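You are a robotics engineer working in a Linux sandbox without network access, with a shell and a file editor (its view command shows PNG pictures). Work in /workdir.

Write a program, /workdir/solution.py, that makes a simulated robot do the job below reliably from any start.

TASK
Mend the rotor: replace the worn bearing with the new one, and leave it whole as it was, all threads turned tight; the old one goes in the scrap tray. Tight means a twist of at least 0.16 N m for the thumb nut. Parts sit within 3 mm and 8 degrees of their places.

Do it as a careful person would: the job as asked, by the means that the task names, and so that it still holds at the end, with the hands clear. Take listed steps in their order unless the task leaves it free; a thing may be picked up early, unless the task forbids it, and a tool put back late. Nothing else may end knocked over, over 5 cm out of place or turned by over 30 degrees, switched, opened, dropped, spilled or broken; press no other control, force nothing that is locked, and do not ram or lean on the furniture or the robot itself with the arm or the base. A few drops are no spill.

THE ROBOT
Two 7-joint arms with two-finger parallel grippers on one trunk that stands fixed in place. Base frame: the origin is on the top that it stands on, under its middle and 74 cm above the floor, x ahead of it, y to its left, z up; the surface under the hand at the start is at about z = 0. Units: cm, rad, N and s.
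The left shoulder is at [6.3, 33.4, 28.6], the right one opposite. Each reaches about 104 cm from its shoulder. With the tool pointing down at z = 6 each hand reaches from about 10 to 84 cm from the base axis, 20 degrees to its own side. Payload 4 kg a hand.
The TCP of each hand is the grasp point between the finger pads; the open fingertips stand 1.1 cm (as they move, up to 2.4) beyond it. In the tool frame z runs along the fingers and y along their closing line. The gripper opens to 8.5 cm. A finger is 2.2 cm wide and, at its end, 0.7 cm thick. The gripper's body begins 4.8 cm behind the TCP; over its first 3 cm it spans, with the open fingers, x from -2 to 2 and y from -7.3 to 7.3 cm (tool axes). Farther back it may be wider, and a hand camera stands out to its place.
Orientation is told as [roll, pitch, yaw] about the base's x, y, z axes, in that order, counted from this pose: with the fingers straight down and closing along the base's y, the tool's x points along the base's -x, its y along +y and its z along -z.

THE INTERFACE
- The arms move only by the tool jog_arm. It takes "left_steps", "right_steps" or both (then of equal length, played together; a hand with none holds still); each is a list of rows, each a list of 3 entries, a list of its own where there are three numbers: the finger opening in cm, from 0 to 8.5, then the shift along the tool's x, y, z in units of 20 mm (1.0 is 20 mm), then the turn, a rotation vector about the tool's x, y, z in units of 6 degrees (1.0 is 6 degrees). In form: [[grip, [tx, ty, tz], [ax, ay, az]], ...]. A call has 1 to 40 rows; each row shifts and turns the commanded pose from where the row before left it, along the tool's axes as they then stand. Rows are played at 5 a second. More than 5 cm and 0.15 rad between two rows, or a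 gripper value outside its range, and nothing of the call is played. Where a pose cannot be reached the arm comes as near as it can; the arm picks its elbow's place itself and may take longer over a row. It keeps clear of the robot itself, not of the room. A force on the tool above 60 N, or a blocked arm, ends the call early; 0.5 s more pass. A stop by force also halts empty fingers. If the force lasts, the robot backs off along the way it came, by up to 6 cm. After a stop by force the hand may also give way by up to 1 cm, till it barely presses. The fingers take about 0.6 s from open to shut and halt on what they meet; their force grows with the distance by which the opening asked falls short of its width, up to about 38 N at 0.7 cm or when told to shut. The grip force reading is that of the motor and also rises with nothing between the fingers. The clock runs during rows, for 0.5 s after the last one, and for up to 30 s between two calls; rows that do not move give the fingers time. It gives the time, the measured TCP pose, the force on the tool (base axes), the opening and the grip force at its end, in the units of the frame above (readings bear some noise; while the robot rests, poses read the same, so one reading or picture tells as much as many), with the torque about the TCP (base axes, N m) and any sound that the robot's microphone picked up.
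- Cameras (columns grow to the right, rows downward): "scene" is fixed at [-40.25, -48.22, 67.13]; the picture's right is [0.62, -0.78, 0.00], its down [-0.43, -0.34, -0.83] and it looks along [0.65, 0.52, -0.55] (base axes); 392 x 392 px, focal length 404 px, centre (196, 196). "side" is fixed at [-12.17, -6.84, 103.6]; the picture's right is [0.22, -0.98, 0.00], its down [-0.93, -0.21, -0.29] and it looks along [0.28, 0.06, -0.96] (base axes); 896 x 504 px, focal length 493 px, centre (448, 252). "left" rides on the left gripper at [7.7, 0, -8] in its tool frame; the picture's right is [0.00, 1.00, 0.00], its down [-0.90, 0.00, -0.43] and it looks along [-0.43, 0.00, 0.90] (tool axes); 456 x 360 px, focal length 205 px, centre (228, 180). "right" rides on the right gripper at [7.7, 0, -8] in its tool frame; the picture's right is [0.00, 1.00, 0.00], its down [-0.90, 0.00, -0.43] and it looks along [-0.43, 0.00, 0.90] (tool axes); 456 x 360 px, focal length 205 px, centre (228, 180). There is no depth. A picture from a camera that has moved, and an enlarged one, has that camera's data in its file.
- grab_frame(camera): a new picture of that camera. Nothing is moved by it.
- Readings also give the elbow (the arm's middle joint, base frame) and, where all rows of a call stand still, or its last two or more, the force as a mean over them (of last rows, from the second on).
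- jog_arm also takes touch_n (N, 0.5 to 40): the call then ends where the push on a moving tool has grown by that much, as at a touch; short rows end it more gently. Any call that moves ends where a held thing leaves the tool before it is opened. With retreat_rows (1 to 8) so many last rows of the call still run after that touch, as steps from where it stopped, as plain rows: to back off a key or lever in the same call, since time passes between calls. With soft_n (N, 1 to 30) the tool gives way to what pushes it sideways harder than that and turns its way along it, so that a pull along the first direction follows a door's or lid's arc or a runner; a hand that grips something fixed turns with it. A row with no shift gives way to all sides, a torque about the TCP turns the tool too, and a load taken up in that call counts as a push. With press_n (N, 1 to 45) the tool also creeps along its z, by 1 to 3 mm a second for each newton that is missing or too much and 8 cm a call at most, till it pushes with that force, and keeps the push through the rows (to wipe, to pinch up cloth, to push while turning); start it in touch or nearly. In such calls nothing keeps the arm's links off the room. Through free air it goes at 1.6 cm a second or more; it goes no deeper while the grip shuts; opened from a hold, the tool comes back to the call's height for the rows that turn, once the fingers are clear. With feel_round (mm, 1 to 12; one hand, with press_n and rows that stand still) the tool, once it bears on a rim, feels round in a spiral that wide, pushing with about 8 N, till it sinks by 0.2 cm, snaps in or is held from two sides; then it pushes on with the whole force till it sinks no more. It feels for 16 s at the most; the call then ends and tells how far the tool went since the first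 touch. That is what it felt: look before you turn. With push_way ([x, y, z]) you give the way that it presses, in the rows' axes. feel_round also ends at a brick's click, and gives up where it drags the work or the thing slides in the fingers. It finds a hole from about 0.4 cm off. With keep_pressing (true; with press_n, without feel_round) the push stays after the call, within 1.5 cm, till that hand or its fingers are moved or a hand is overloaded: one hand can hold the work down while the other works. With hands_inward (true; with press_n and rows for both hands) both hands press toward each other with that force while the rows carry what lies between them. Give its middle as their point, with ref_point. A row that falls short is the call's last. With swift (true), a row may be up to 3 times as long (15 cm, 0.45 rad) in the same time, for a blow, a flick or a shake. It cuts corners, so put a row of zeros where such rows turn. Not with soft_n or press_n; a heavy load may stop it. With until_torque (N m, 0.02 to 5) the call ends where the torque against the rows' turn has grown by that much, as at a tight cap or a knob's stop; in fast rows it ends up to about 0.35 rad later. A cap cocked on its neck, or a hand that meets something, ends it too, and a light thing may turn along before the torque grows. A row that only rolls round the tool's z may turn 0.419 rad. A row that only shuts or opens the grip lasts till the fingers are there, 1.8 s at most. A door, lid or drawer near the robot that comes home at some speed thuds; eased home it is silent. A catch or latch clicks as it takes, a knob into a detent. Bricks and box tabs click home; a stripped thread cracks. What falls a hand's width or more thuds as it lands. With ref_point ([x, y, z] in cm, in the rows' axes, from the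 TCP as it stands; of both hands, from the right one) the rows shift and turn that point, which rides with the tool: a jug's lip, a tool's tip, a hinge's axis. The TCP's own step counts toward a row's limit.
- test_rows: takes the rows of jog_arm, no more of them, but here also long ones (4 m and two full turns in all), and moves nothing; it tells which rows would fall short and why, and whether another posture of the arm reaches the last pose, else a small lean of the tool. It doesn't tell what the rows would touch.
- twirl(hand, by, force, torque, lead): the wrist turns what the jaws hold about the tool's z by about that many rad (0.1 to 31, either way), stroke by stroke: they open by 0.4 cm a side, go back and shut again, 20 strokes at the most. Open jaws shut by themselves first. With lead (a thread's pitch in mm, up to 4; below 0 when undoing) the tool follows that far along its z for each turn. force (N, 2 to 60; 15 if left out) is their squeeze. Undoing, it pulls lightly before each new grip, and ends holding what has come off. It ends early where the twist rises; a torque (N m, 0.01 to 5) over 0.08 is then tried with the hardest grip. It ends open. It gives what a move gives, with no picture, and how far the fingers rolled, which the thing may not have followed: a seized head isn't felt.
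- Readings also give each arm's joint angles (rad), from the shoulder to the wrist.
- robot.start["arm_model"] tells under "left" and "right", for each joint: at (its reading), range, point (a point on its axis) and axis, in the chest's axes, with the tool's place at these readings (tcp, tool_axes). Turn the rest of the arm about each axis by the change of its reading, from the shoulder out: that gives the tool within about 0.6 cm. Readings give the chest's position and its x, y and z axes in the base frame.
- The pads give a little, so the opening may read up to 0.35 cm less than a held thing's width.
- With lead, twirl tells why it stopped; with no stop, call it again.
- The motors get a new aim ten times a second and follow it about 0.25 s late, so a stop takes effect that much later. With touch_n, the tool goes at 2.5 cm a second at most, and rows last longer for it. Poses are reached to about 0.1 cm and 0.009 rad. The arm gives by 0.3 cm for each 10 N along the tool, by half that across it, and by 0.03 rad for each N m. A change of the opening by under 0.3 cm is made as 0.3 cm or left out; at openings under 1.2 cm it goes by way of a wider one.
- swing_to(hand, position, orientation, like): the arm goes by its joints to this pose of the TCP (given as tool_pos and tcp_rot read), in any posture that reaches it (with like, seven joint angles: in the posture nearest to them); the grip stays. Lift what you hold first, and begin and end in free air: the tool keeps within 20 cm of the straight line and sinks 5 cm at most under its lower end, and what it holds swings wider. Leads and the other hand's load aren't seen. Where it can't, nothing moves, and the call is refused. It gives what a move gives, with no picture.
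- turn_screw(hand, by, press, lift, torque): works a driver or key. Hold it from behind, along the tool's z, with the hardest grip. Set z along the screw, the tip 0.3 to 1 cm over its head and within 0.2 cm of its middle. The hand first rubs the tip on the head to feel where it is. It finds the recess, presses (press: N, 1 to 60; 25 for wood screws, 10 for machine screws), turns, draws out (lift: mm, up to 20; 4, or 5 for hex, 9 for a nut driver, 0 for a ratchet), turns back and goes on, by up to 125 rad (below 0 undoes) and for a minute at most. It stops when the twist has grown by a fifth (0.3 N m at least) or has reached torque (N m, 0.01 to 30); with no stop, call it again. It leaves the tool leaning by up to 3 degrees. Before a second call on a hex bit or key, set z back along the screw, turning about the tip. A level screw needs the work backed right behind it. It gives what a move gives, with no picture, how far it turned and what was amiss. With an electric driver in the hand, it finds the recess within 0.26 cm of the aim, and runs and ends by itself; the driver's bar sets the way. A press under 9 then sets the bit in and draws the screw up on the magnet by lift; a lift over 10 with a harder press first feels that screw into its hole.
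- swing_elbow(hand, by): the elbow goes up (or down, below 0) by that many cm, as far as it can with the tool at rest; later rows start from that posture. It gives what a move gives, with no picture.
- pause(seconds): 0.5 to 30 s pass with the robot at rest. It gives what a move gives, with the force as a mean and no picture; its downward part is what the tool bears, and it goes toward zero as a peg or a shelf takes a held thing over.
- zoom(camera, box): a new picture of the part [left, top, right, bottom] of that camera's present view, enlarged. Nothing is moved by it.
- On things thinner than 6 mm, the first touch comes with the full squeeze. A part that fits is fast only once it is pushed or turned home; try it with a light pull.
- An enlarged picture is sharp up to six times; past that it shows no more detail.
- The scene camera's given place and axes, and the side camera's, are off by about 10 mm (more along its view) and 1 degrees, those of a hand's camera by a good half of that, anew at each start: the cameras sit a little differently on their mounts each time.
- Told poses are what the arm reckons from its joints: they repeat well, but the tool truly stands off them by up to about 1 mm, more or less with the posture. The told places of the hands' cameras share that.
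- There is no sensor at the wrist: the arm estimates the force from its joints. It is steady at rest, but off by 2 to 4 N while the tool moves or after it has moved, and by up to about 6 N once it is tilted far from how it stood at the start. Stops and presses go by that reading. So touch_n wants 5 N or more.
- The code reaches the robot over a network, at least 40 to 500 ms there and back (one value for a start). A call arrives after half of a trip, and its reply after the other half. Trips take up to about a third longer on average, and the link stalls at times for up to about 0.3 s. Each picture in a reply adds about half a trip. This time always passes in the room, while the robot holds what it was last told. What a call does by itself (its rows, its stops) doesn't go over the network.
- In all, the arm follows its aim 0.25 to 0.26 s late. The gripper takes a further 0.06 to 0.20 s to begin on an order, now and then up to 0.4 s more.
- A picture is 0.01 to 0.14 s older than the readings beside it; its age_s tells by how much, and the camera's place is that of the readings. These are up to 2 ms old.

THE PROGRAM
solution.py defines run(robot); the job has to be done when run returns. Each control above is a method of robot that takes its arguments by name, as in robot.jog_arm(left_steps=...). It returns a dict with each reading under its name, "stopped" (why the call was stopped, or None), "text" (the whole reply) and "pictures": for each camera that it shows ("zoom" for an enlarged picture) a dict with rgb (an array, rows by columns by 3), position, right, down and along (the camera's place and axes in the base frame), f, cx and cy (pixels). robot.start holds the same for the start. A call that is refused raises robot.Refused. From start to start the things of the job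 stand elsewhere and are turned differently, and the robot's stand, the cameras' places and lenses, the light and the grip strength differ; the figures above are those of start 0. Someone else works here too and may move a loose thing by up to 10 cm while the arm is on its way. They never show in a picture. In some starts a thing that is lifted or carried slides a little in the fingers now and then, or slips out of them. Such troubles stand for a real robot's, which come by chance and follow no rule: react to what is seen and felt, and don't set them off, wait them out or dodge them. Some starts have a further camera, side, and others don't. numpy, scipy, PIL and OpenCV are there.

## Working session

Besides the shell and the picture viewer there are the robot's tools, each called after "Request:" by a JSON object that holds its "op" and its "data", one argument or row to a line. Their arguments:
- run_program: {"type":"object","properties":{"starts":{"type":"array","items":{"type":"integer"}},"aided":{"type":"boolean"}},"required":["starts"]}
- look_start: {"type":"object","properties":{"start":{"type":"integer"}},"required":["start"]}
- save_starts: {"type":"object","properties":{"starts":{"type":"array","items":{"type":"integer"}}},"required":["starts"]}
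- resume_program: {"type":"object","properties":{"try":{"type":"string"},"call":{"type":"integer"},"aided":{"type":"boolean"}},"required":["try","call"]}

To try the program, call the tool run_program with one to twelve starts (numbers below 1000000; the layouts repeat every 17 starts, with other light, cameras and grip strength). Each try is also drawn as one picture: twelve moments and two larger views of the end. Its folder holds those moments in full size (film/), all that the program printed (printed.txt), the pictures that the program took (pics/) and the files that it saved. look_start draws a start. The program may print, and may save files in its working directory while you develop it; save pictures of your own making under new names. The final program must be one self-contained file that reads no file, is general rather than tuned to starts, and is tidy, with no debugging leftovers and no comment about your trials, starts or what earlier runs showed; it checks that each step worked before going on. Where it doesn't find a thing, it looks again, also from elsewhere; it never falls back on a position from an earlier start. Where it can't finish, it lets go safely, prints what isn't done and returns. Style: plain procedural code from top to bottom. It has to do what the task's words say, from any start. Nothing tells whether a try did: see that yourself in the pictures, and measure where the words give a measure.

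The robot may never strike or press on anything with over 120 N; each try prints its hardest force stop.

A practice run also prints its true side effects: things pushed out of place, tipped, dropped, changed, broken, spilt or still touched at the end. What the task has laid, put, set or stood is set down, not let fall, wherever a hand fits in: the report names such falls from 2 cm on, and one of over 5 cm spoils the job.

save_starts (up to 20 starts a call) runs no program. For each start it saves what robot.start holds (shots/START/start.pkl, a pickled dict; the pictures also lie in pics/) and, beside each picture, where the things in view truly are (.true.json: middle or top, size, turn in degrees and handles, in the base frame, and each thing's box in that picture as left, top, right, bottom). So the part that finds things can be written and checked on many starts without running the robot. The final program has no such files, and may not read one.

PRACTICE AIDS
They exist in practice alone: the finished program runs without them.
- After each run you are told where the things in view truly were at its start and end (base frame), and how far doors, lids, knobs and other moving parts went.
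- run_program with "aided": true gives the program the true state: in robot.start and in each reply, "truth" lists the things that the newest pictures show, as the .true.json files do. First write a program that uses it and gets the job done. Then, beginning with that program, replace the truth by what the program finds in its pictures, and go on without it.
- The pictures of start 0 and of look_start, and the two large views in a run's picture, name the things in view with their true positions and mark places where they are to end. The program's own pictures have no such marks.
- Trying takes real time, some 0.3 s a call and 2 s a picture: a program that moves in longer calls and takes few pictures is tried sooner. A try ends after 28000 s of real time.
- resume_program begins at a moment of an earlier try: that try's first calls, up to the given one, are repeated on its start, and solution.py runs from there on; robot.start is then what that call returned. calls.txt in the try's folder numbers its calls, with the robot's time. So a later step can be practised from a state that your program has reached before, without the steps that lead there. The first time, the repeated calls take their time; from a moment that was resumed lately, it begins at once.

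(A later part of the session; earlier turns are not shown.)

```bash
cd /workdir; cat src/b_see.py; cat dev/tail.py
```

```text
# ---------------------------------------------------------------- pictures

def make_view(job, picture, camera):
    """A picture in neutral colours, with its camera's pose as it is told."""
    rgb = picture["rgb"].astype(np.float32)
    if camera not in job.white:
        lit = rgb[(rgb.min(-1) > 25) & (rgb.max(-1) < 245)]
        job.white[camera] = np.median(lit.mean(1, keepdims=True) / lit, 0).astype(np.float32)
    return SimpleNamespace(rgb=rgb * job.white[camera], camera=camera, origin=np.array(picture["position"], float),
                           axes=np.column_stack([picture["right"], picture["down"], picture["along"]]),
                           f=picture["f"], centre=np.array([picture["cx"], picture["cy"]], float))


def camera_pose(job, view):
    """The camera's pose, set right by what is known of how it sits on its mount."""
    fault = job.mount_fault.get(view.camera, np.zeros(6))
    return view.origin + view.axes @ fault[:3], view.axes @ Rotation.from_rotvec(fault[3:]).as_matrix()


def project(job, view, points):
    origin, axes = camera_pose(job, view)
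    local = (points - origin) @ axes
    return view.centre + view.f * local[..., :2] / np.maximum(local[..., 2:], 1e-3)


def back_project(job, view, pixels, height):
    origin, axes = camera_pose(job, view)
    rays = (pixels - view.centre) / view.f @ axes[:, :2].T + axes[:, 2]
    return origin + rays * (height - origin[2]) / np.minimum(rays[..., 2:], -1e-3)


def sample(job, view, image, points):
    """The image's values at a two-dimensional array of points; zero out of view."""
    pixels = np.clip(project(job, view, points) - 0.5, -9, 9999).astype(np.float32)
    return cv2.remap(image, pixels[..., 0], pixels[..., 1], cv2.INTER_LINEAR)


def level_grid(middle, half, step):
    ticks = np.arange(-round(half / step), round(half / step) + 1) * step
    x, y = np.meshgrid(ticks, ticks)
    return middle + np.stack([x, y, 0 * x], -1)


def grab(job, camera=None):
    camera = camera or job.hand
    return make_view(job, job.robot.grab_frame(camera=camera)["pictures"][camera], camera)


def close_up(job, point, half):
    """An enlarged picture of the hand's camera that spans so many cm to each side of the point."""
    lens = job.lenses[job.hand]
    local = (job.axes.T @ (point - job.pos) - lens.origin) @ lens.axes
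    middle = lens.centre + lens.f * local[:2] / local[2]
    span = lens.f * (half + 0.8) * np.linalg.norm(local) / local[2] ** 2
    box = np.r_[np.maximum(middle - span, 0), np.minimum(middle + span, 2 * lens.centre)]
    if min(box[2:] - box[:2]) < 20:
        return grab(job)
    return make_view(job, job.robot.zoom(camera=job.hand, box=[int(v) for v in box])["pictures"]["zoom"], job.hand)


def coloured(rgb, colour):
    hue, saturation, value = np.moveaxis(cv2.cvtColor(rgb / 255, cv2.COLOR_RGB2HSV), -1, 0)
    low, high = HUES[colour]
    pale = 0.5 if colour in ("red", "blue") else 0.25
    return ((hue - low) % 360 < high - low) & (saturation > pale) & (value * saturation > 0.06)


def colour_spots(job, view, name):
    """(doubt, place) of the patches that have the thing's colour and size and aren't printed on paper."""
    part = PARTS.get(name, SimpleNamespace(colour="red", radius=5.5, height=TRAY_RIM))
    top = part.top if name == NUT else part.height
    depth = 1.0 if name == NUT else part.height
    mask = coloured(view.rgb, part.colour)
    grey = view.rgb.mean(-1)
    patches, _ = ndimage.label(ndimage.binary_dilation(mask, iterations=2))
    spots = []
    for index in np.nonzero(np.bincount(patches[mask], minlength=1) >= 12)[0]:
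        patch = mask & (patches == index)
        middle = np.argwhere(patch).mean(0)[::-1] + 0.5
        place = at_height(back_project(job, view, middle, top - depth / 2), top)
        if np.hypot(*place[:2]) > 75:
            continue
        rim = place + part.radius * heading(np.arange(0, 360, 20))
        outline = project(job, view, np.vstack([rim, rim - depth * UP])).astype(np.float32)
        size = patch.sum() / (0.9 * cv2.contourArea(cv2.convexHull(outline)))
        away = ndimage.distance_transform_edt(~patch) / np.ptp(outline[:, 0])
        around = grey[(away > 0.2) & (away < (0.4 if name == TRAY else 1.2))]
        paper = np.mean(around > 1.25 * view.rgb[patch].max(1).mean())
        if 0.25 < size < 1.6 and paper < 0.7:
            spots.append((abs(np.log(size)) + 1.5 * paper, place))
    return sorted(spots, key=lambda spot: spot[0])


def slopes(image):
    """Gradients of the three colours' logarithms, as complex numbers."""
    logs = np.log(image + 15)
    return sum(unit * ndimage.gaussian_filter(logs, (1.2, 1.2, 0), order=order)
               for unit, order in ((1, (0, 1, 0)), (1j, (1, 0, 0))))


def fit_rims(slope, rims, middle, scale):
    """Refine the middle and the scale of circles with these radii (pixels) to the steepest slopes near them."""
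    rays = heading(np.arange(0, 360, 5))[:, :2]
    for window in (5, 3):
        shifts, terms, misses = np.linspace(-window, window, 31), [], []
        for rim in rims:
            probes = (middle + rays[:, None] * (scale * rim + shifts)[:, None]).astype(np.float32)
            across = sum(cv2.remap(np.float32(values), probes[..., 0], probes[..., 1], cv2.INTER_LINEAR)
                         * rays[:, axis, None, None] for axis, values in enumerate((slope.real, slope.imag)))
            strength = np.linalg.norm(across, axis=-1)
            peak = strength.argmax(1)
            seen = (peak > 0) & (peak < 30) & (strength.max(1) > 0.012)
            terms.append(np.column_stack([rays, np.full(len(rays), rim)])[seen])
            misses.append(shifts[peak][seen])
        terms, misses = np.vstack(terms), np.concatenate(misses)
        change = optimize.least_squares(lambda x: terms @ x - misses, np.zeros(3), loss="cauchy", f_scale=0.7).x
        middle, scale = middle + change[:2], scale + change[2]
    return middle, scale


def find_face(job, view, name, guess, search):
    """The middle of the part's top face, from its two round edges, within so many cm of the guess; or None.

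    It is taken to be as high as the guess, unless a close look shows it clearly larger or smaller than that.
    """
    part, close = PARTS[name], search < 2
    scales = np.arange(0.92, 1.19, 0.02) if close else [1.0]
    step = max(0.025, 0.5 * np.linalg.norm(guess - view.origin) / view.f)
    size = int(scales[-1] * part.rims[0] / step) + 6
    grid = level_grid(guess, search + size * step, step)
    image = sample(job, view, view.rgb, grid)
    slope = slopes(image)
    edges = (slope ** 2).sum(-1)
    edges /= abs(edges) + 0.015 ** 2
    spokes = level_grid(np.zeros(3), size * step, step) @ [1, 1j, 0] + 1e-9
    face = (abs(spokes) > part.rims[1]) & (abs(spokes) < part.rims[0])
    tint = coloured(image, part.colour) if part.colour else ~sum(coloured(image, c) for c in HUES).astype(bool)
    tinted = signal.fftconvolve(tint, face / face.sum(), "valid") > 0.6
    scores = []
    for scale in scales:
        rings = [np.exp(-0.5 * ((abs(spokes) - scale * rim) / (1.6 * step)) ** 2) for rim in part.rims]
        fits = [signal.fftconvolve(edges, ring / ring.sum() * spokes.conj() / spokes, "valid").real for ring in rings]
        scores.append(np.sqrt(np.maximum(fits, 0).prod(0)) * tinted - abs(scale - 1) / 2)
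    if np.max(scores) < (0.28 if close else 0.4):
        return None
    index, row, column = np.unravel_index(np.argmax(scores), np.shape(scores))
    middle, scale = fit_rims(slope, part.rims / step, np.array([column, row]) + size, scales[index])
    face, origin = grid[0, 0] + step * np.append(middle, 0), camera_pose(job, view)[0]
    return origin + (face - origin) / scale if close and abs(scale - 1) > 0.05 else face


def arm_yaw(job, views, name, face, guess=0, span=90):
    """The yaw at which a spray arm with its hub there stands out best from what is beside it."""
    part = PARTS[name]
    yaws = guess + np.arange(-span - 4, span + 4.1, 0.5)
    stations = np.linspace(4, part.reach - 1.2, 18)
    girth = part.girth - (0.025 * (stations - 4) if name == WASH else 0 * stations)
    stations, girth = np.r_[stations, -stations], np.r_[girth, girth]
    axis = face - UP * part.height / 2 + heading(yaws)[:, None] * stations[:, None]
    across = heading(yaws + 90)[:, None]
    score = np.zeros(len(yaws))
    for view in views:
        logs = np.log(view.rgb.mean(-1) + 15)
        for side in (-1, 1):
            inner, outer = (sample(job, view, logs, axis + side * across * (girth + shift)[:, None])
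                            for shift in (-0.4, 0.45))
            score += np.where((inner > 0) & (outer > 0), np.clip(inner - outer, -0.3, 0.3), 0).sum(1)
        if name == RINSE:
            brass = cv2.GaussianBlur(np.float32(coloured(view.rgb, "brown")), (0, 0), 1)
            nozzles = face + heading(yaws)[:, None] * np.array([-11.5, -6.5, 6.5, 11.5])[:, None]
            score += 4 * sample(job, view, brass, nozzles).sum(1)
    return yaws[8:-8][ndimage.gaussian_filter1d(score, 2)[8:-8].argmax()]


def tray_outline(job, view, guess):
    """The tray's place and yaw, if most of its rim shows near the guess."""
    grid = level_grid(at_height(guess, TRAY_RIM), 22, 0.2)
    red = coloured(sample(job, view, view.rgb, grid), "red")
    spokes, best = level_grid(np.zeros(3), 9, 0.2), (0.6, None)
    for yaw in range(0, 180, 3):
        beyond = (abs(spokes @ heading(yaw + np.array([0, 90])).T) - TRAY_HALF).max(-1)
        rim, around = (beyond > -1) & (beyond < 0), (beyond > 0) & (beyond < 1)
        fit = signal.fftconvolve(red, rim / rim.sum() - around / around.sum(), "same")
        if fit.max() > best[0]:
            best = fit.max(), SimpleNamespace(face=grid.reshape(-1, 3)[fit.argmax()], yaw=yaw)
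    return best[1]


def table_votes(job, view):
    """For each cell of the map: 1 if this view shows bare table there, -1 if something else, 0 if it is hidden."""
    grid = level_grid(job.spindle, MAP_HALF, MAP_STEP)
    origin, axes = camera_pose(job, view)
    fingers = hand_spheres(view.opening)
    spheres = [np.column_stack([view.pos + fingers[:, :3] @ view.tool.T, fingers[:, 3] + 0.5])[fingers[:, 2] > -8]]
    rods = [(MAST_FOOT, MAST_HEAD, 2.4), (*MAST_BAR, 3.0)] + [(base, base + 50 * UP, 5) for base in job.bases.values()]
    spheres += [np.column_stack([np.linspace(first, last, 50), np.full(50, radius)]) for first, last, radius in rods]
    hidden = np.zeros(view.rgb.shape[:2], np.uint8)
    for *middle, radius in np.vstack(spheres):
        depth = (middle - origin) @ axes[:, 2]
        if depth > 0.5 * np.linalg.norm(middle - origin):
            spot = project(job, view, np.array(middle))
            cv2.circle(hidden, (int(spot[0]), int(spot[1])), int(1.2 * view.f * radius / depth), 1, -1)
    shown = sample(job, view, 1 - np.float32(hidden), grid) > 0.99
    shown &= np.linalg.norm(grid - origin, axis=-1) < 2 * origin[2]
    image = sample(job, view, cv2.GaussianBlur(view.rgb, (0, 0), 1), grid) + 5
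    near = shown & (np.linalg.norm(grid - at_height(origin, 0), axis=-1) < 30)
    tone = np.log(image / np.percentile(image[near], 40, axis=0))
    return shown * np.where((tone.mean(-1) < 0.55) & (np.ptp(tone, axis=-1) < 0.25), 1, -1)


def room_around(cells):
    """Each cell's distance to the nearest of these."""
    return ndimage.distance_transform_edt(~cells) * MAP_STEP if cells.any() else np.full(cells.shape, 99.0)


def update_map(job):
    """From all views so far: how far each cell is from anything but bare table, and from big unknown things."""
    grid = level_grid(job.spindle, MAP_HALF, MAP_STEP)
    votes = sum(table_votes(job, view) for view in job.overviews)
    strange = (votes < 0) & (np.linalg.norm(grid - job.spindle, axis=-1) > 19)
    if TRAY in job.places:
        strange &= np.linalg.norm(grid - at_height(job.places[TRAY].face, 0), axis=-1) > 8
    cores = room_around(~strange) > 1.2
    patches, _ = ndimage.label(room_around(cores) < 5.5)
    big = np.zeros(cores.shape, np.uint8)
    for index in np.nonzero(np.bincount(patches[cores], minlength=1) * MAP_STEP ** 2 > 25)[0]:
        cv2.fillConvexPoly(big, cv2.convexHull(np.argwhere((cores & (patches == index)).T).astype(np.int32)), 1)
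    job.big_room = room_around(big > 0) - 1.5
    job.bare_room = np.minimum(room_around(votes <= 0), job.big_room)


def map_value(job, cells, points):
    index = (points[..., :2] - job.spindle[:2] + MAP_HALF) / MAP_STEP
    index = np.clip(np.round(index).astype(int), 0, len(cells) - 1)
    return cells[index[..., 1], index[..., 0]]




# ======== DEV ONLY ========
import time as _t, pickle as _pk, traceback as _tb
np.set_printoptions(precision=2, suppress=True, linewidth=200)
_S = SimpleNamespace(depth=0, truth={}, t0=_t.time(), n=0, job=None, clock=0)
_F = open('log.txt', 'w')
def _log(*a): print(f'{_S.clock:6.1f} #{_S.n:<4d}' + '  ' * _S.depth, *a, flush=True, file=_F)
def _short(v):
    if isinstance(v, SimpleNamespace):
        if hasattr(v, 'rgb'): return f'<view {v.camera}>'
        if hasattr(v, 'skew'): return f'<hold {v.name} t{v.tilt} a{v.along} s{v.skew}>'
        if hasattr(v, 'face'): return f'<place {v.face} {v.yaw:.1f}>'
    if isinstance(v, np.ndarray) and v.size > 6: return f'<{v.shape}>'
    if isinstance(v, list) and v and isinstance(v[0], tuple): return f'[{len(v)}]'
    if isinstance(v, list): return '[' + ','.join(_short(x) for x in v[:3]) + ']'
    if isinstance(v, tuple): return '(' + ','.join(_short(x) for x in v[:3]) + ')'
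    if isinstance(v, float): return f'{v:.2f}'
    if callable(v): return v.__name__
    return str(v)
def _true(name):
    t = _S.truth.get(name)
    return '' if not t else f"TRUE {t.get('centre', t.get('top'))} yaw {t['yaw']} tilt {t.get('tilt')}"
def _wrap(name, enter=False, extra=None):
    f = globals()[name]
    def g(job, *a, **k):
        _S.job = job
        txt = name + '(' + ', '.join(_short(x) for x in a) + ''.join(f', {x}={_short(y)}' for x, y in k.items()) + ')'
        if enter: _log(txt)
        _S.depth += 1
        try: r = f(job, *a, **k)
        finally: _S.depth -= 1
        if not enter or extra or r is not None: _log(('  end ' + name if enter else txt), '->', _short(r), extra(job, r, *a) if extra else '')
        return r
    g.__name__ = name; globals()[name] = g
def _state(job, *a):
    return f"p={reading(job,'tool_pos')} F={reading(job,'contact_force')} M={reading(job,'moment')} w={reading(job,'width')} g={reading(job,'grasp_force')} " + (_true(job.held.name) if job.held else '')
def _fit(j, s):
    nut = at_height(j.spindle, SPINDLE_TOP)
    return f'S={j.spindle[:2]} ' + ' '.join(str(np.round(100 * (back_project(j, v, p, SPINDLE_TOP) - nut)[:2]).astype(int)) for v, p in s) if len(s) > 7 else ''
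def _dump(job, *a):
    d = {k: v for k, v in vars(job).items() if k not in ('robot', 'reply')}
    d['reply'] = {k: v for k, v in job.reply.items() if k != 'pictures'}; d['truth'] = _S.truth
    _pk.dump(d, open('job.pkl', 'wb')); return ''
for _n in 'carry take pick locate find_again undo_nut start_nut tighten_nut check_rotor stand_aside scrap lay_aside mount'.split(): _wrap(_n, True)
_wrap('survey', True, lambda j, r: f"S={j.spindle} {_true(NUT)} fault={j.mount_fault[j.hand]*[1,1,1,100,100,100]} rinse {j.seats[RINSE].yaw} {_true(RINSE)} wash {j.seats[WASH].yaw} {_true(WASH)}" + _dump(j))
_wrap('update_map', False, _dump); _wrap('slide_on', True); _wrap('centre_over_spindle', False, _state); _wrap('plan', True, _dump)
_wrap('hand_cost'); _wrap('change_hands', True); _wrap('choose_hold'); _wrap('fit_camera', False, lambda j, r, s: _fit(j, s)); _wrap('feel_table'); _wrap('nut_is_free', False, _state)
_wrap('choose_strokes', False, lambda j, r: f'{_short(j.holds[NUT])} {np.array(j.stroke)}')
_wrap('choose_spot', False, lambda j, r, n: _short(j.spots[n]))
_wrap('find_face', False, lambda j, r, v, n, *a: _true(n)); _wrap('arm_yaw', False, lambda j, r, v, n, *a: _true(n))
_wrap('tray_outline', False, lambda j, r, *a: _true(TRAY))
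_wrap('lower', False, _state); _wrap('grip', False, _state); _wrap('turn_hand', False, lambda j, r, *a: (_state(j) if j.held else '') + (f" q={reading(j,'joint angles')}" if j.holds[NUT].tilt else ''))
_wrap('let_go', False, lambda j, r: f"Mz={reading(j,'moment')[2]} " + ' '.join(f'{n}: {_true(n)}' for n, p in list(j.places.items())[-1:]))
_wrap('approach', False, lambda j, r, *a: f"q={reading(j,'joint angles')}")
class _Robot:
    def __init__(s, robot): s._r = robot; s.start = robot.start; s.Refused = robot.Refused; s._note(robot.start)
    def _note(s, r):
        _S.clock = r.get('clock', _S.clock)
        for t in r.get('truth', []) or []: _S.truth[t['name']] = t
    def __getattr__(s, name):
        def call(**k):
            try: r = getattr(s._r, name)(**k)
            except s.Refused as e: _log('   REFUSED', name, str(e)[:200]); raise
            _S.n += 1; s._note(r)
            ex = [l[:170] for l in r['text'].split('\n') if l and not l.startswith(('left_', 'right_', 'chest', 'clock', 'right joints', 'left joints', 'truth'))]
            if name == 'test_rows':
                if 'every row is in reach' not in r['text']: _log('   test:', r['text'][r['text'].find('('):][:110].replace('\n', ' '))
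            elif name == 'swing_to':
                j = _S.job; h = j.hand
                _log('   elbow', j.reply[h + '_elbow'], '->', r[h + '_elbow'], 'dp', np.subtract(r[h + '_tool_pos'], j.pos), 'dt', round(r['clock'] - j.reply['clock'], 1), np.array(j.reply[h + '_joint angles']), np.array(r[h + '_joint angles']), ex[:1])
            elif name in ('jog_arm', 'swing_to'):
                ex = [l for l in ex if 'as much as was asked' not in l and not l.startswith(('hardest press', 'stops so far'))]
                if ex: _log('   !!', name, ex)
            return r
        return call
_run = run
def run(robot):
    try: _run(_Robot(robot))
    except Exception: print(_tb.format_exc())
    _log('END real', round(_t.time() - _S.t0), 'cpu', round(_t.process_time()))
    for n in list(PARTS) + [TRAY]: _log(n, _true(n))
```

```bash
cd /workdir; cat dev/lg.sh; dev/lg.sh 016_start12 480 860 230 | cut -c1-230 | head -220
```

```text
#!/bin/bash
# lg.sh RUN from to width
f=/workdir/runs/$1/log.txt
awk -v a=${2:-0} -v b=${3:-99999} '$1+0>=a && $1+0<=b' $f | sed -e 's/  \+/ /g; s/\[ /[/g; s/<hold /</g; s/TRUE/T/g; s/thumb nut/nut/g; s/rinse arm/rinse/g; s/wash arm/wash/g; s/slide ring/ring/g; s/ bearing//g; s/<view [a-z]*>, //; s/<(24,)>/all/; s/ tilt 0//; s/\. \]/]/g; s/the commanded pose is now the measured one//; s/-> None //' | cut -c1-${4:-190}
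 481.6 #300 end lay_aside -> True 
 481.6 #300 carry(spacer, lay_aside)
 481.6 #300 take(spacer)
 481.6 #300 pick(spacer)
 481.6 #301 approach(<spacer t0 a0 s0>, [3.48 17.81 9.3 ], all, [rotor]) -> 330.00 q=[1.56 0.63 0.3 1.36 -0.19 1.18 -1.77]
 481.6 #301 choose_hold(spacer, <place [3.48 17.81 9.3 ] 0.0>, [rotor]) -> <spacer t0 a0 s0> 
 485.8 #304 approach(<spacer t0 a0 s0>, [3.48 17.81 9.3 ], all, [rotor], 3.20) -> 330.00 q=[1.78 0.64 0.26 1.54 -0.19 0.98 -1.98]
 490.6 #307 grip(<spacer t0 a0 s0>) -> True p=[3.5 17.83 10.22] F=[-1. 0.3 0.5] M=[-0.19 -0.21 0.07] w=2.6 g=31.0 T [3.4, 17.8, 8.3] yaw -135.0
 492.9 #308 end pick -> True 
 492.9 #308 lay_aside()
 498.0 #311 approach(<spacer t0 a0 s0>, [21.48 29.81 2], all, [spacer], 3.30) -> 45.00 q=[1.33 1.03 0. 0.97 0. 1.14 -0.54]
 503.0 #313 lower(2.98) -> -0.60 p=[21.56 29.87 2.62] F=[-0.9 -1.7 4.8] M=[-0.2 -0.29 0.14] w=2.6 g=30.3 T [21.4, 29.8, 1.0] yaw -60.0
 505.9 #315 approach(<spacer t0 a0 s0>, [9.48 3.81 2], all, [spacer]) -> 30.00 q=[1.32 0.92 -0.01 0.77 0.01 1.45 -0.54]
 505.9 #315 choose_spot(spacer) <place [9.48 3.81 2] 0.0>
 509.2 #316 !! jog_arm ['right hand out of reach, approached as far as the arm can: row 6 (row 6: joint 4, 6 at its end (1 is at the shoulder); short by 0.8 cm and 0.0 rad)']
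 515.8 #319 approach(<spacer t0 a0 s0>, [9.48 3.81 2], all, [spacer], 3.30) -> 30.00 q=[1.5 0.54 0.03 2.09 -0.03 0.51 -0.92]
 520.9 #321 lower(2.98) -> -0.40 p=[9.71 3.85 2.58] F=[0.2 -1.1 0.6] M=[-0.02 -0.12 0.1 ] w=2.6 g=30.4 T [9.6, 3.8, 1.0] yaw -75.0
 522.4 #322 let_go() Mz=0.09 spacer: T [9.6, 3.8, 1.0] yaw -75.0
 525.6 #323 end lay_aside -> True 
 525.6 #323 carry(wash, lay_aside)
 525.6 #323 take(wash)
 525.6 #323 pick(wash)
 525.6 #324 approach(<wash t0 a3.8 s0>, [3.48 17.81 7.3 ], [46.], [rotor]) -> 46.00 q=[1.5 0.28 0.03 1.93 -0.01 0.93 -0.93]
 525.6 #324 choose_hold(wash, <place [3.48 17.81 7.3 ] 46.0>, [rotor]) -> <wash t0 a3.8 s0> 
 530.4 #327 approach(<wash t0 a3.8 s0>, [3.48 17.81 7.3 ], [46.], [rotor], 3.20) -> 46.00 q=[1.65 0.63 -0.04 1.67 0.03 0.84 -0.9 ]
 530.4 #328 arm_yaw([<view right>], wash, [3.48 17.81 7.3 ], 46.00, 12) -> 45.00 T [3.4, 17.8, 6.0] yaw -135.0
 536.4 #331 grip(<wash t0 a3.8 s0>) -> True p=[0.8 15.14 7.43] F=[-1.8 0. 1] M=[-0.09 -0.2 0.17] w=3.31 g=30.4 T [3.4, 17.8, 6.0] yaw -135.0
 539.4 #332 end pick -> True 
 539.4 #332 lay_aside()
 544.3 #335 approach(<wash t0 a3.8 s0>, [23.48 15.81 2.6 ], [30.], [wash], 3.30) -> 30.00 q=[1.3 0.72 0.04 1.68 -0.03 0.74 -0.72]
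 548.9 #337 lower(2.78) -> -0.02 p=[20.25 13.95 2.76] F=[-0.8 0. -1.5] M=[-0.22 -0.11 0.06] w=3.31 g=30.7 T [23.5, 15.8, 1.3] yaw -150.0
 550.4 #338 let_go() Mz=0.01 wash: T [23.5, 15.9, 1.3] yaw -150.0
 553.5 #339 end lay_aside -> True 
 553.5 #339 carry(worn, scrap)
 553.5 #339 take(worn)
 553.5 #339 pick(worn)
 553.5 #340 approach(<worn t-30 a0 s0>, [3.48 17.81 4.7 ], all, [rotor]) -> 165.00 q=[1.29 0.53 0.03 1.52 -0.02 1.09 -0.73]
 553.5 #340 choose_hold(worn, <place [3.48 17.81 4.7 ] 0.0>, [rotor]) -> <worn t-30 a0 s0> 
 561.2 #343 elbow [14.52, -15.09, 65.7] -> [6.1, -16.18, 67.2] dp [-0.04 -0. -0.01] dt 2.7 [1.16 0.5 -0.67 1.81 0.11 0.59 0.55] [1.6 0.41 -0.05 1.82 -0.42 0.64 1.02] []
 565.0 #345 elbow [18.62, -12.91, 63.39] -> [13.5, -11.71, 64.1] dp [-0.01 0.02 -0.08] dt 2.0 [1.04 0.6 -0.41 1.6 -0.36 0.97 1.72] [1.26 0.57 -0.06 1.61 -0.58 1.04 1.89] []
 566.5 #346 approach(<worn t-30 a0 s0>, [3.48 17.81 4.7 ], all, [rotor], 3.20) -> 165.00 q=[1.23 0.73 -0.11 1.71 -0.65 0.81 2.06]
 571.3 #349 grip(<worn t-30 a0 s0>) -> True p=[4.15 17.74 6.19] F=[-0.7 -0.5 -1.6] M=[-0.05 -0.01 0.01] w=4.21 g=30.6 T [3.5, 17.9, 4.1] yaw -135.0
 574.1 #350 end pick -> True 
 574.1 #350 scrap()
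 574.1 #350 locate(scrap tray, [[31.78 32.57 2.6 ]])
 582.0 #353 elbow [0.79, -14.49, 66.0] -> [10.71, -18.2, 67.7] dp [0.02 -0.04 -0.04] dt 3.5 [1.89 0.46 0.84 1.78 -0.52 0.56 0.23] [1.29 0.38 -0. 1.76 0.27 0.51 -0.45] []
 583.1 #355 tray_outline([31.78 32.57 2.6 ]) -> <place [31.78 32.57 2.6 ] 30.0> T [31.6, 32.6, 1.3] yaw -149.0
 583.1 #356 approach(<worn t-30 a0 s0>, [31.78 32.57 1.6 ], all, []) -> 30.00 q=[1.3 0.38 -0. 1.76 0.26 0.51 -0.45]
 583.1 #356 choose_hold(worn, <place [31.78 32.57 1.6 ] 0.0>, []) -> <worn t-30 a0 s0> 
 588.8 #359 approach(<worn t-30 a0 s0>, [31.78 32.57 1.6 ], all, [], 3.30) -> 30.00 q=[1.52 0.96 0.3 1.3 0.27 0.56 -1.07]
 593.4 #361 lower(3.00) -> 0.16 p=[31.2 32.47 3.16] F=[-1.5 1.6 0.4] M=[-0.31 -0.55 0.04] w=4.16 g=31.0 T [31.7, 32.7, 1.0] yaw 96.0
 594.7 #362 let_go() Mz=0.02 worn: T [31.7, 32.7, 1.0] yaw 96.0
 596.9 #363 locate(scrap tray, [[31.72 32.78 1.76]])
 600.4 #367 tray_outline([31.72 32.78 1.76]) -> <place [31.92 32.58 2.6 ] 30.0> T [31.6, 32.6, 1.3] yaw -149.0
 600.4 #367 find_face(worn, [31.92 32.58 1.6 ], 5) -> [31.86 32.82 1.6 ] T [31.7, 32.7, 1.0] yaw 96.0
 600.4 #367 end scrap -> True 
 600.4 #367 carry(new, mount)
 600.4 #367 take(new)
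 600.4 #367 pick(new)
 600.4 #368 approach(<new t0 a0 s0>, [3.55 -8.32 1.2 ], all, [new]) -> 315.00 q=[1.48 0.5 0.13 1.51 0.25 0.78 -0.74]
 600.4 #368 choose_hold(new, <place [3.55 -8.32 1.2 ] 0.0>, [new]) -> <new t0 a0 s0> 
 607.7 #371 approach(<new t0 a0 s0>, [3.55 -8.32 1.2 ], all, [new], 3.20) -> 315.00 q=[1.81 0.42 0.18 2.48 -0.27 0.25 -2.16]
 607.7 #372 find_face(new, [3.55 -8.32 1.2 ], 1.50) -> [3.6 -8.32 1.2 ] T [3.5, -8.3, 0.6] yaw 48.0
 614.5 #375 grip(<new t0 a0 s0>) -> True p=[3.58 -8.34 2.36] F=[-0.1 0. 0.4] M=[-0.27 -0.23 0.14] w=4.21 g=30.3 T [3.5, -8.4, 0.6] yaw 48.0
 616.9 #376 end pick -> True 
 616.9 #376 mount()
 616.9 #377 approach(<new t-30 a0 s0>, [3.48 17.81 4.7 ], all, [rotor]) -> 165.00 q=[1.99 0.01 0.33 2.26 -0.01 0.87 -2.44]
 616.9 #377 choose_hold(new, <place [3.48 17.81 4.7 ] 0.0>, [rotor]) -> <new t-30 a0 s0> 
 616.9 #377 centre_over_spindle(all) -> False p=[3.6 -8.32 19.54] F=[-1.2 -0.8 -1.3] M=[-0.04 -0.36 0.14] w=4.21 g=30.6 T [3.5, -8.3, 17.7] yaw 48.0
 616.9 #378 approach(<new t-30 a0 s0>, [3.48 17.81 4.7 ], all, [rotor]) -> 165.00 q=[1.99 0.01 0.33 2.26 -0.01 0.87 -2.44]
 616.9 #378 choose_hold(new, <place [3.48 17.81 4.7 ] 0.0>, [rotor]) -> <new t-30 a0 s0> 
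 616.9 #378 end mount -> False 
 616.9 #378 lay_aside()
 616.9 #379 approach(<new t0 a0 s0>, [19.48 5.81 1.2 ], all, [new]) -> 75.00 q=[1.99 0.01 0.33 2.26 -0.01 0.87 -2.44]
 616.9 #380 approach(<new t-30 a0 s0>, [19.48 5.81 1.2 ], all, [new]) -> 345.00 q=[1.99 0.01 0.33 2.26 -0.01 0.87 -2.44]
 616.9 #380 choose_spot(new) <place [19.48 5.81 1.2 ] 0.0>
 626.5 #383 approach(<new t0 a0 s0>, [19.48 5.81 1.2 ], all, [new], 3.30) -> 75.00 q=[1.2 0.61 -0.04 1.96 0.04 0.57 0.04]
 631.1 #385 lower(2.35) -> 0.05 p=[19.44 5.87 2.4 ] F=[-0.9 0.2 1] M=[-0.05 -0.28 0.2 ] w=4.21 g=30.8 T [19.3, 5.8, 0.6] yaw 168.0
 632.5 #386 let_go() Mz=0.21 new: T [19.4, 5.8, 0.6] yaw 168.0
 634.8 #387 end lay_aside -> True 
 634.8 #387 take(new)
 634.8 #387 pick(new)
 634.8 #388 approach(<new t-30 a0 s0>, [19.43 5.87 1.25], all, [new]) -> 345.00 q=[1.18 0.36 -0.08 1.79 0.03 0.98 0.04]
 634.8 #388 choose_hold(new, <place [19.43 5.87 1.25] 74.8>, [new]) -> <new t-30 a0 s0> 
 642.8 #391 elbow [-4.9, -14.2, 64.61] -> [5.7, -14.19, 66.29] dp [0.03 0.03 -0.03] dt 3.0 [2.13 0.53 0.74 1.82 0.2 0.99 -1.82] [1.62 0.46 0. 1.79 0.55 1.12 -2.19] []
 644.6 #392 approach(<new t-30 a0 s0>, [19.43 5.87 1.25], all, [new], 3.20) -> 345.00 q=[1.67 0.72 0.07 1.92 0.66 0.79 -2.41]
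 644.6 #393 find_face(new, [19.43 5.87 1.2 ], 1.50) -> [19.56 5.78 1.2 ] T [19.4, 5.8, 0.6] yaw 168.0
 650.9 #396 grip(<new t-30 a0 s0>) -> True p=[18.95 5.98 2.7 ] F=[-0.7 -1. -0.6] M=[0.03 -0.42 0.02] w=4.21 g=30.9 T [19.3, 5.8, 0.6] yaw 168.0
 653.4 #397 end pick -> True 
 653.4 #397 mount()
 653.4 #398 approach(<new t-30 a0 s0>, [3.48 17.81 4.7 ], all, [rotor]) -> 165.00 q=[1.63 0.46 0.02 1.8 0.55 1.12 -2.17]
 653.4 #398 choose_hold(new, <place [3.48 17.81 4.7 ] 0.0>, [rotor]) -> <new t-30 a0 s0> 
 662.8 #401 elbow [18.2, -19.11, 66.39] -> [8.71, -18.71, 68.11] dp [-0.03 0.01 -0.06] dt 4.0 [0.89 0.47 -0.75 1.96 0.78 0.39 -0.58] [1.42 0.35 -0.02 1.98 -0.2 0.29 0.32] []
 667.7 #403 elbow [21.1, -16.7, 64.28] -> [11.99, -14.7, 66.02] dp [-0.06 -0.04 -0.06] dt 2.8 [0.85 0.56 -0.61 1.75 -0.19 0.59 1.05] [1.28 0.47 0.01 1.78 -0.7 0.71 1.49] []
 671.0 #405 approach(<new t-30 a0 s0>, [3.48 17.81 4.7 ], all, [rotor], 99) -> 165.00 q=[1.22 0.57 -0.12 1.6 -0.54 1.04 1.86]
 671.0 #406 find_face(new, [3.54 17.84 18.12], 1.00) -> [3.58 17.8 18.12] T [3.6, 17.8, 17.5] yaw -12.0
 673.2 #407 centre_over_spindle(all) -> True p=[4.08 17.65 17.33] F=[-0.3 -1.3 0.1] M=[-0.13 -0.17 -0.19] w=4.21 g=30.7 T [3.6, 17.7, 15.3] yaw -12.0
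 673.2 #407 slide_on([3.48 17.81 4.7 ], 0.60)
 682.8 #410 lower(6.10) -> 0.03 p=[3.96 17.69 6.13] F=[-2. 0. 0.9] M=[-0.08 -0.1 -0.05] w=4.21 g=31.2 T [3.5, 17.8, 4.1] yaw -12.0
 682.8 #410 end slide_on -> True 
 684.3 #411 let_go() Mz=-0.08 new: T [3.5, 17.8, 4.1] yaw -12.0
 686.3 #412 end mount -> True 
 686.3 #412 carry(wash, mount)
 686.3 #412 take(wash)
 686.3 #412 pick(wash)
 686.3 #413 approach(<wash t0 a3.8 s0>, [23.54 15.85 2.61], [30.], [wash]) -> 30.00 q=[1.19 0.57 -0.17 1.6 -0.51 1.02 1.83]
 686.3 #413 choose_hold(wash, <place [23.54 15.85 2.61] 30.0>, [wash]) -> <wash t0 a3.8 s0> 
 695.0 #416 elbow [-1.72, -11.8, 64.11] -> [9.41, -14.21, 66.1] dp [-0.01 0.01 0.02] dt 3.3 [1.95 0.56 0.82 1.65 -0.42 1.07 -0.24] [1.42 0.47 -0.01 1.62 0.04 1.01 -0.66] []
 698.3 #418 approach(<wash t0 a3.8 s0>, [23.54 15.85 2.61], [30.], [wash], 3.20) -> 30.00 q=[1.29 0.72 0.04 1.68 -0.04 0.74 -0.71]
 698.3 #419 find_face(wash, [23.54 15.85 2.6 ], 1.50) T [17.7, 14.8, 1.3] yaw -149.0
 698.3 #419 end pick -> False 
 698.3 #419 locate(wash, [[23.54 15.85 2.61]], 30.00)
 705.1 #424 find_face(wash, [23.54 15.85 2.6 ], 13) -> [17.94 14.8 2.6 ] T [17.7, 14.8, 1.3] yaw -149.0
 705.1 #424 arm_yaw([<view right>], wash, [17.94 14.8 2.6 ], 30.00) -> 31.50 T [17.7, 14.8, 1.3] yaw -149.0
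 705.1 #424 pick(wash)
 705.1 #425 approach(<wash t0 a3.8 s0>, [17.94 14.8 2.6 ], [31.5], [wash]) -> 31.50 q=[1.33 0.51 0.09 1.4 -0.05 1.23 -0.96]
 705.1 #425 choose_hold(wash, <place [17.94 14.8 2.6 ] 31.5>, [wash]) -> <wash t0 a3.8 s0> 
 710.5 #428 approach(<wash t0 a3.8 s0>, [17.94 14.8 2.6 ], [31.5], [wash], 3.20) -> 31.50 q=[1.4 0.68 0.03 1.77 -0.02 0.69 -0.82]
 710.5 #429 find_face(wash, [17.94 14.8 2.6 ], 1.50) -> [17.87 14.86 2.6 ] T [17.7, 14.8, 1.3] yaw -149.0
 710.5 #430 arm_yaw([<view right>], wash, [17.87 14.86 2.6 ], 31.50, 12) -> 31.50 T [17.7, 14.8, 1.3] yaw -149.0
 717.9 #433 grip(<wash t0 a3.8 s0>) -> True p=[14.59 12.84 2.76] F=[-0.9 -1.9 0.5] M=[0.03 -0.22 0.01] w=3.31 g=30.4 T [17.7, 14.8, 1.3] yaw -149.0
 720.2 #434 end pick -> True 
 720.2 #434 mount()
 720.2 #435 approach(<wash t0 a3.8 s0>, [3.48 17.81 7.3 ], [46.], [rotor]) -> 46.00 q=[1.39 0.48 0.01 1.61 -0.01 1.06 -0.82]
 720.2 #435 choose_hold(wash, <place [3.48 17.81 7.3 ] 46.0>, [rotor]) -> <wash t0 a3.8 s0> 
 724.3 #438 approach(<wash t0 a3.8 s0>, [3.48 17.81 7.3 ], [46.], [rotor], 99) -> 46.00 q=[1.63 0.52 -0.06 1.54 0.02 1.09 -0.89]
 724.3 #439 find_face(wash, [3.46 17.75 19.33], 1.00) -> [3.48 17.71 19.33] T [3.4, 17.7, 18.0] yaw -134.0
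 726.8 #440 centre_over_spindle([46.]) -> True p=[0.88 15.16 17.48] F=[-0.2 -0.6 -3.5] M=[-0.04 -0.24 -0.04] w=3.31 g=31.0 T [3.4, 17.8, 16.0] yaw -134.0 tilt 1
 726.8 #440 slide_on([3.48 17.81 7.3 ], 0.60)
 734.2 #442 lower(7.48) -> -0.02 p=[0.8 15.1 7.46] F=[-0.6 -0.2 -3.7] M=[-0.16 -0.16 0.11] w=3.31 g=30.1 T [3.4, 17.8, 6.0] yaw -134.0
 734.2 #442 end slide_on -> True 
 735.7 #443 let_go() Mz=0.03 wash: T [3.4, 17.8, 6.0] yaw -134.0
 737.7 #444 end mount -> True 
 737.7 #444 carry(spacer, mount)
 737.7 #444 take(spacer)
 737.7 #444 pick(spacer)
 737.7 #445 approach(<spacer t0 a0 s0>, [9.71 3.85 1.6 ], all, [spacer]) -> 0.00 q=[1.63 0.52 -0.07 1.55 0.04 1.08 -0.91]
 737.7 #445 choose_hold(spacer, <place [9.71 3.85 1.6 ] 30.3>, [spacer]) -> <spacer t0 a0 s0> 
 743.5 #448 approach(<spacer t0 a0 s0>, [9.71 3.85 1.6 ], all, [spacer], 3.20) -> 0.00 q=[1.53 0.56 0.09 2.09 -0.1 0.51 -1.36]
 743.5 #449 find_face(spacer, [9.71 3.85 2], 1.50) -> [9.68 3.76 2] T [9.6, 3.8, 1.0] yaw -75.0
 749.0 #452 grip(<spacer t0 a0 s0>) -> True p=[9.67 3.82 2.96] F=[-1.5 -1.2 0.8] M=[0.08 -0.41 0.19] w=2.6 g=30.0 T [9.6, 3.8, 1.0] yaw -75.0
 751.4 #453 end pick -> True 
 751.4 #453 mount()
 751.4 #454 approach(<spacer t0 a0 s0>, [3.48 17.81 9.3 ], all, [rotor]) -> 0.00 q=[1.58 0.27 0.14 1.94 -0.04 0.93 -1.43]
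 751.4 #454 choose_hold(spacer, <place [3.48 17.81 9.3 ] 0.0>, [rotor]) -> <spacer t0 a0 s0> 
 757.3 #457 approach(<spacer t0 a0 s0>, [3.48 17.81 9.3 ], all, [rotor], 99) -> 0.00 q=[1.7 0.56 0.12 1.46 -0.07 1.12 -1.56]
 757.3 #458 find_face(spacer, [3.4 17.77 18.54], 1.00) -> [3.39 17.72 18.54] T [3.3, 17.7, 17.5] yaw -75.0
 759.2 #459 centre_over_spindle(all) -> True p=[3.49 17.82 17.71] F=[-0.7 -0.8 -0.1] M=[0.08 -0.29 0.04] w=2.6 g=30.8 T [3.4, 17.8, 15.7] yaw -75.0
 759.2 #459 slide_on([3.48 17.81 9.3 ], 0.60)
 765.6 #461 lower(10.28) -> -0.01 p=[3.5 17.89 10.27] F=[-0.7 -0.3 0.2] M=[0.01 -0.26 -0.04] w=2.6 g=31.0 T [3.4, 17.8, 8.3] yaw -75.0
 765.6 #461 end slide_on -> True 
 767.1 #462 let_go() Mz=-0.05 spacer: T [3.4, 17.9, 8.3] yaw -75.0
 768.9 #463 end mount -> True 
 768.9 #463 carry(ring, mount)
 768.9 #463 take(ring)
 768.9 #463 pick(ring)
 768.9 #464 approach(<ring t0 a0 s0>, [15.48 19.86 0.8 ], all, [ring]) -> 330.00 q=[1.69 0.56 0.12 1.46 -0.07 1.12 -1.57]
 768.9 #464 choose_hold(ring, <place [15.48 19.86 0.8 ] -30.2>, [ring]) -> <ring t0 a0 s0> 
 773.6 #467 approach(<ring t0 a0 s0>, [15.48 19.86 0.8 ], all, [ring], 3.20) -> 330.00 q=[1.51 0.81 0.21 1.51 -0.2 0.85 -1.76]
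 773.6 #468 find_face(ring, [15.48 19.86 0.8 ], 1.50) -> [15.6 19.77 0.8 ] T [15.5, 19.8, 0.4] yaw 159.0
 779.3 #471 grip(<ring t0 a0 s0>) -> True p=[15.58 19.74 2.36] F=[-0.4 -1.8 3.3] M=[-0.09 -0.18 0.05] w=3.96 g=30.9 T [15.4, 19.8, 0.4] yaw 159.0
 781.7 #472 end pick -> True 
 781.7 #472 mount()
 781.7 #473 approach(<ring t0 a0 s0>, [3.48 17.81 10.1 ], all, [rotor]) -> 330.00 q=[1.53 0.63 0.24 1.36 -0.15 1.18 -1.79]
 781.7 #473 choose_hold(ring, <place [3.48 17.81 10.1 ] 0.0>, [rotor]) -> <ring t0 a0 s0> 
 785.6 #476 approach(<ring t0 a0 s0>, [3.48 17.81 10.1 ], all, [rotor], 99) -> 330.00 q=[1.76 0.56 0.23 1.47 -0.13 1.12 -2.03]
 785.6 #477 find_face(ring, [3.45 17.76 17.84], 1.00) -> [3.36 17.78 17.84] T [3.3, 17.8, 17.4] yaw 159.0
 787.9 #478 centre_over_spindle(all) -> True p=[3.58 17.82 17.08] F=[-0.2 -1.3 0.2] M=[-0.06 -0.13 0.06] w=3.96 g=31.0 T [3.4, 17.8, 15.1] yaw 159.0
 787.9 #478 slide_on([3.48 17.81 10.1 ], 0.60)
 793.5 #480 lower(11.67) -> -0.02 p=[3.56 17.83 11.65] F=[0.3 -0.4 -0.4] M=[-0.12 -0.05 0.17] w=3.91 g=30.8 T [3.4, 17.8, 9.7] yaw 162.0
 793.5 #480 end slide_on -> True 
 795.0 #481 let_go() Mz=0.18 ring: T [3.4, 17.8, 9.7] yaw 162.0
 796.7 #482 end mount -> True 
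 796.7 #482 carry(rinse, mount)
 796.7 #482 take(rinse)
 796.7 #482 pick(rinse)
 796.7 #483 approach(<rinse t0 a0 s180>, [-8.52 19.81 2.65], [74.86], [rinse]) -> 74.86 q=[1.77 0.56 0.25 1.47 -0.14 1.13 -2.02]
 796.7 #483 choose_hold(rinse, <place [-8.52 19.81 2.65] -105.1>, [rinse]) -> <rinse t0 a0 s180> 
 803.0 #486 approach(<rinse t0 a0 s180>, [-8.52 19.81 2.65], [74.86], [rinse], 3.20) -> 74.86 q=[1.74 0.83 -0.18 1.44 0.17 0.9 -0.66]
 803.0 #487 find_face(rinse, [-8.52 19.81 2], 1.50) -> [-8.47 19.9 2] T [-8.6, 19.8, 1.3] yaw 77.0
 803.0 #488 arm_yaw([<view right>], rinse, [-8.47 19.9 2], -105.14, 12) -> -102.64 T [-8.6, 19.8, 1.3] yaw 77.0
 809.9 #491 grip(<rinse t0 a0 s180>) -> True p=[-8.5 19.86 2.75] F=[-1.1 -0.1 0.4] M=[-0.1 -0.32 0.07] w=3.4 g=30.9 T [-8.6, 19.8, 1.3] yaw 77.0
 812.2 #492 end pick -> True 
 812.2 #492 mount()
 812.2 #493 approach(<rinse t0 a0 s180>, [3.48 17.81 12.1 ], [227.5], [rotor]) -> 227.50 q=[1.71 0.67 -0.23 1.29 0.15 1.2 -0.59]
 812.2 #493 choose_hold(rinse, <place [3.48 17.81 12.1 ] 47.5>, [rotor]) -> <rinse t0 a0 s180> 
 818.7 #496 elbow [9.9, -7.29, 61.68] -> [3.0, -9.11, 63.1] dp [-0.03 0.01 0.08] dt 2.4 [1.45 0.67 -0.53 1.36 0.34 1.2 0.53] [1.72 0.61 -0.05 1.38 0.03 1.16 0.76] []
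 824.0 #498 elbow [11.4, -9.7, 63.18] -> [5.7, -10.41, 64.1] dp [-0.01 0.02 0.04] dt 2.1 [1.37 0.61 -0.42 1.45 0.26 1.14 2.14] [1.61 0.57 -0.02 1.45 0.02 1.13 2.33] []
 825.1 #499 approach(<rinse t0 a0 s180>, [3.48 17.81 12.1 ], [227.5], [rotor], 99) -> 227.50 q=[1.61 0.57 -0.03 1.45 0.02 1.12 2.33]
 825.1 #500 find_face(rinse, [3.48 17.82 18.74], 1.00) -> [3.26 17.58 18.74] T [3.4, 17.8, 17.6] yaw -136.0
 825.1 #500 centre_over_spindle([227.5]) -> False p=[3.48 17.82 19.51] F=[0.2 -1.2 -3.1] M=[-0.05 -0.25 -0.07] w=3.4 g=30.3 T [3.4, 17.8, 17.6] yaw -136.0
 825.1 #501 approach(<rinse t0 a0 s180>, [3.48 17.81 12.1 ], [227.5], [rotor]) -> 227.50 q=[1.61 0.57 -0.03 1.45 0.02 1.12 2.33]
 825.1 #501 choose_hold(rinse, <place [3.48 17.81 12.1 ] 47.5>, [rotor]) -> <rinse t0 a0 s180> 
 825.1 #501 end mount -> False 
 825.1 #501 lay_aside()
 834.5 #504 approach(<rinse t0 a0 s180>, [-8.52 19.81 2], [435.], [rinse], 3.30) -> 435.00 q=[1.78 0.82 -0.1 1.46 0.08 0.86 -0.58]
 841.0 #507 lower(2.77) -> 0.41 p=[-8.61 19.78 3.18] F=[-0.5 -0.4 -2.1] M=[0.08 -0.39 0.05] w=3.4 g=30.6 T [-8.7, 19.7, 1.3] yaw 72.0
 842.5 #508 let_go() Mz=0.11 rinse: T [-8.7, 19.7, 1.3] yaw 72.0
 844.8 #509 end lay_aside -> True 
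 844.8 #509 take(rinse)
 844.8 #509 pick(rinse)
 844.8 #510 approach(<rinse t0 a0 s180>, [-8.62 19.78 2.41], [75.49], [rinse]) -> 75.49 q=[1.75 0.66 -0.15 1.3 0.09 1.19 -0.59]
 844.8 #510 choose_hold(rinse, <place [-8.62 19.78 2.41] -104.5>, [rinse]) -> <rinse t0 a0 s180> 
 849.6 #513 approach(<rinse t0 a0 s180>, [-8.62 19.78 2.41], [75.49], [rinse], 3.20) -> 75.49 q=[1.76 0.82 -0.14 1.45 0.14 0.88 -0.63]
 849.6 #514 find_face(rinse, [-8.62 19.78 2], 1.50) -> [-8.6 19.8 2] T [-8.7, 19.7, 1.3] yaw 72.0
 849.6 #515 arm_yaw([<view right>], rinse, [-8.6 19.8 2], -104.51, 12) -> -108.01 T [-8.7, 19.7, 1.3] yaw 72.0
 856.5 #518 grip(<rinse t0 a0 s180>) -> True p=[-8.49 19.73 2.68] F=[-0.2 -0.1 -0.2] M=[-0.24 -0.25 0.23] w=3.4 g=30.7 T [-8.5, 19.7, 1.3] yaw 72.0
 858.9 #519 end pick -> True 
 858.9 #519 mount()
 858.9 #520 approach(<rinse t0 a0 s180>, [3.48 17.81 12.1 ], [227.5], [rotor]) -> 227.50 q=[1.75 0.66 -0.16 1.29 0.1 1.2 -0.65]
 858.9 #520 choose_hold(rinse, <place [3.48 17.81 12.1 ] 47.5>, [rotor]) -> <rinse t0 a0 s180> 
```

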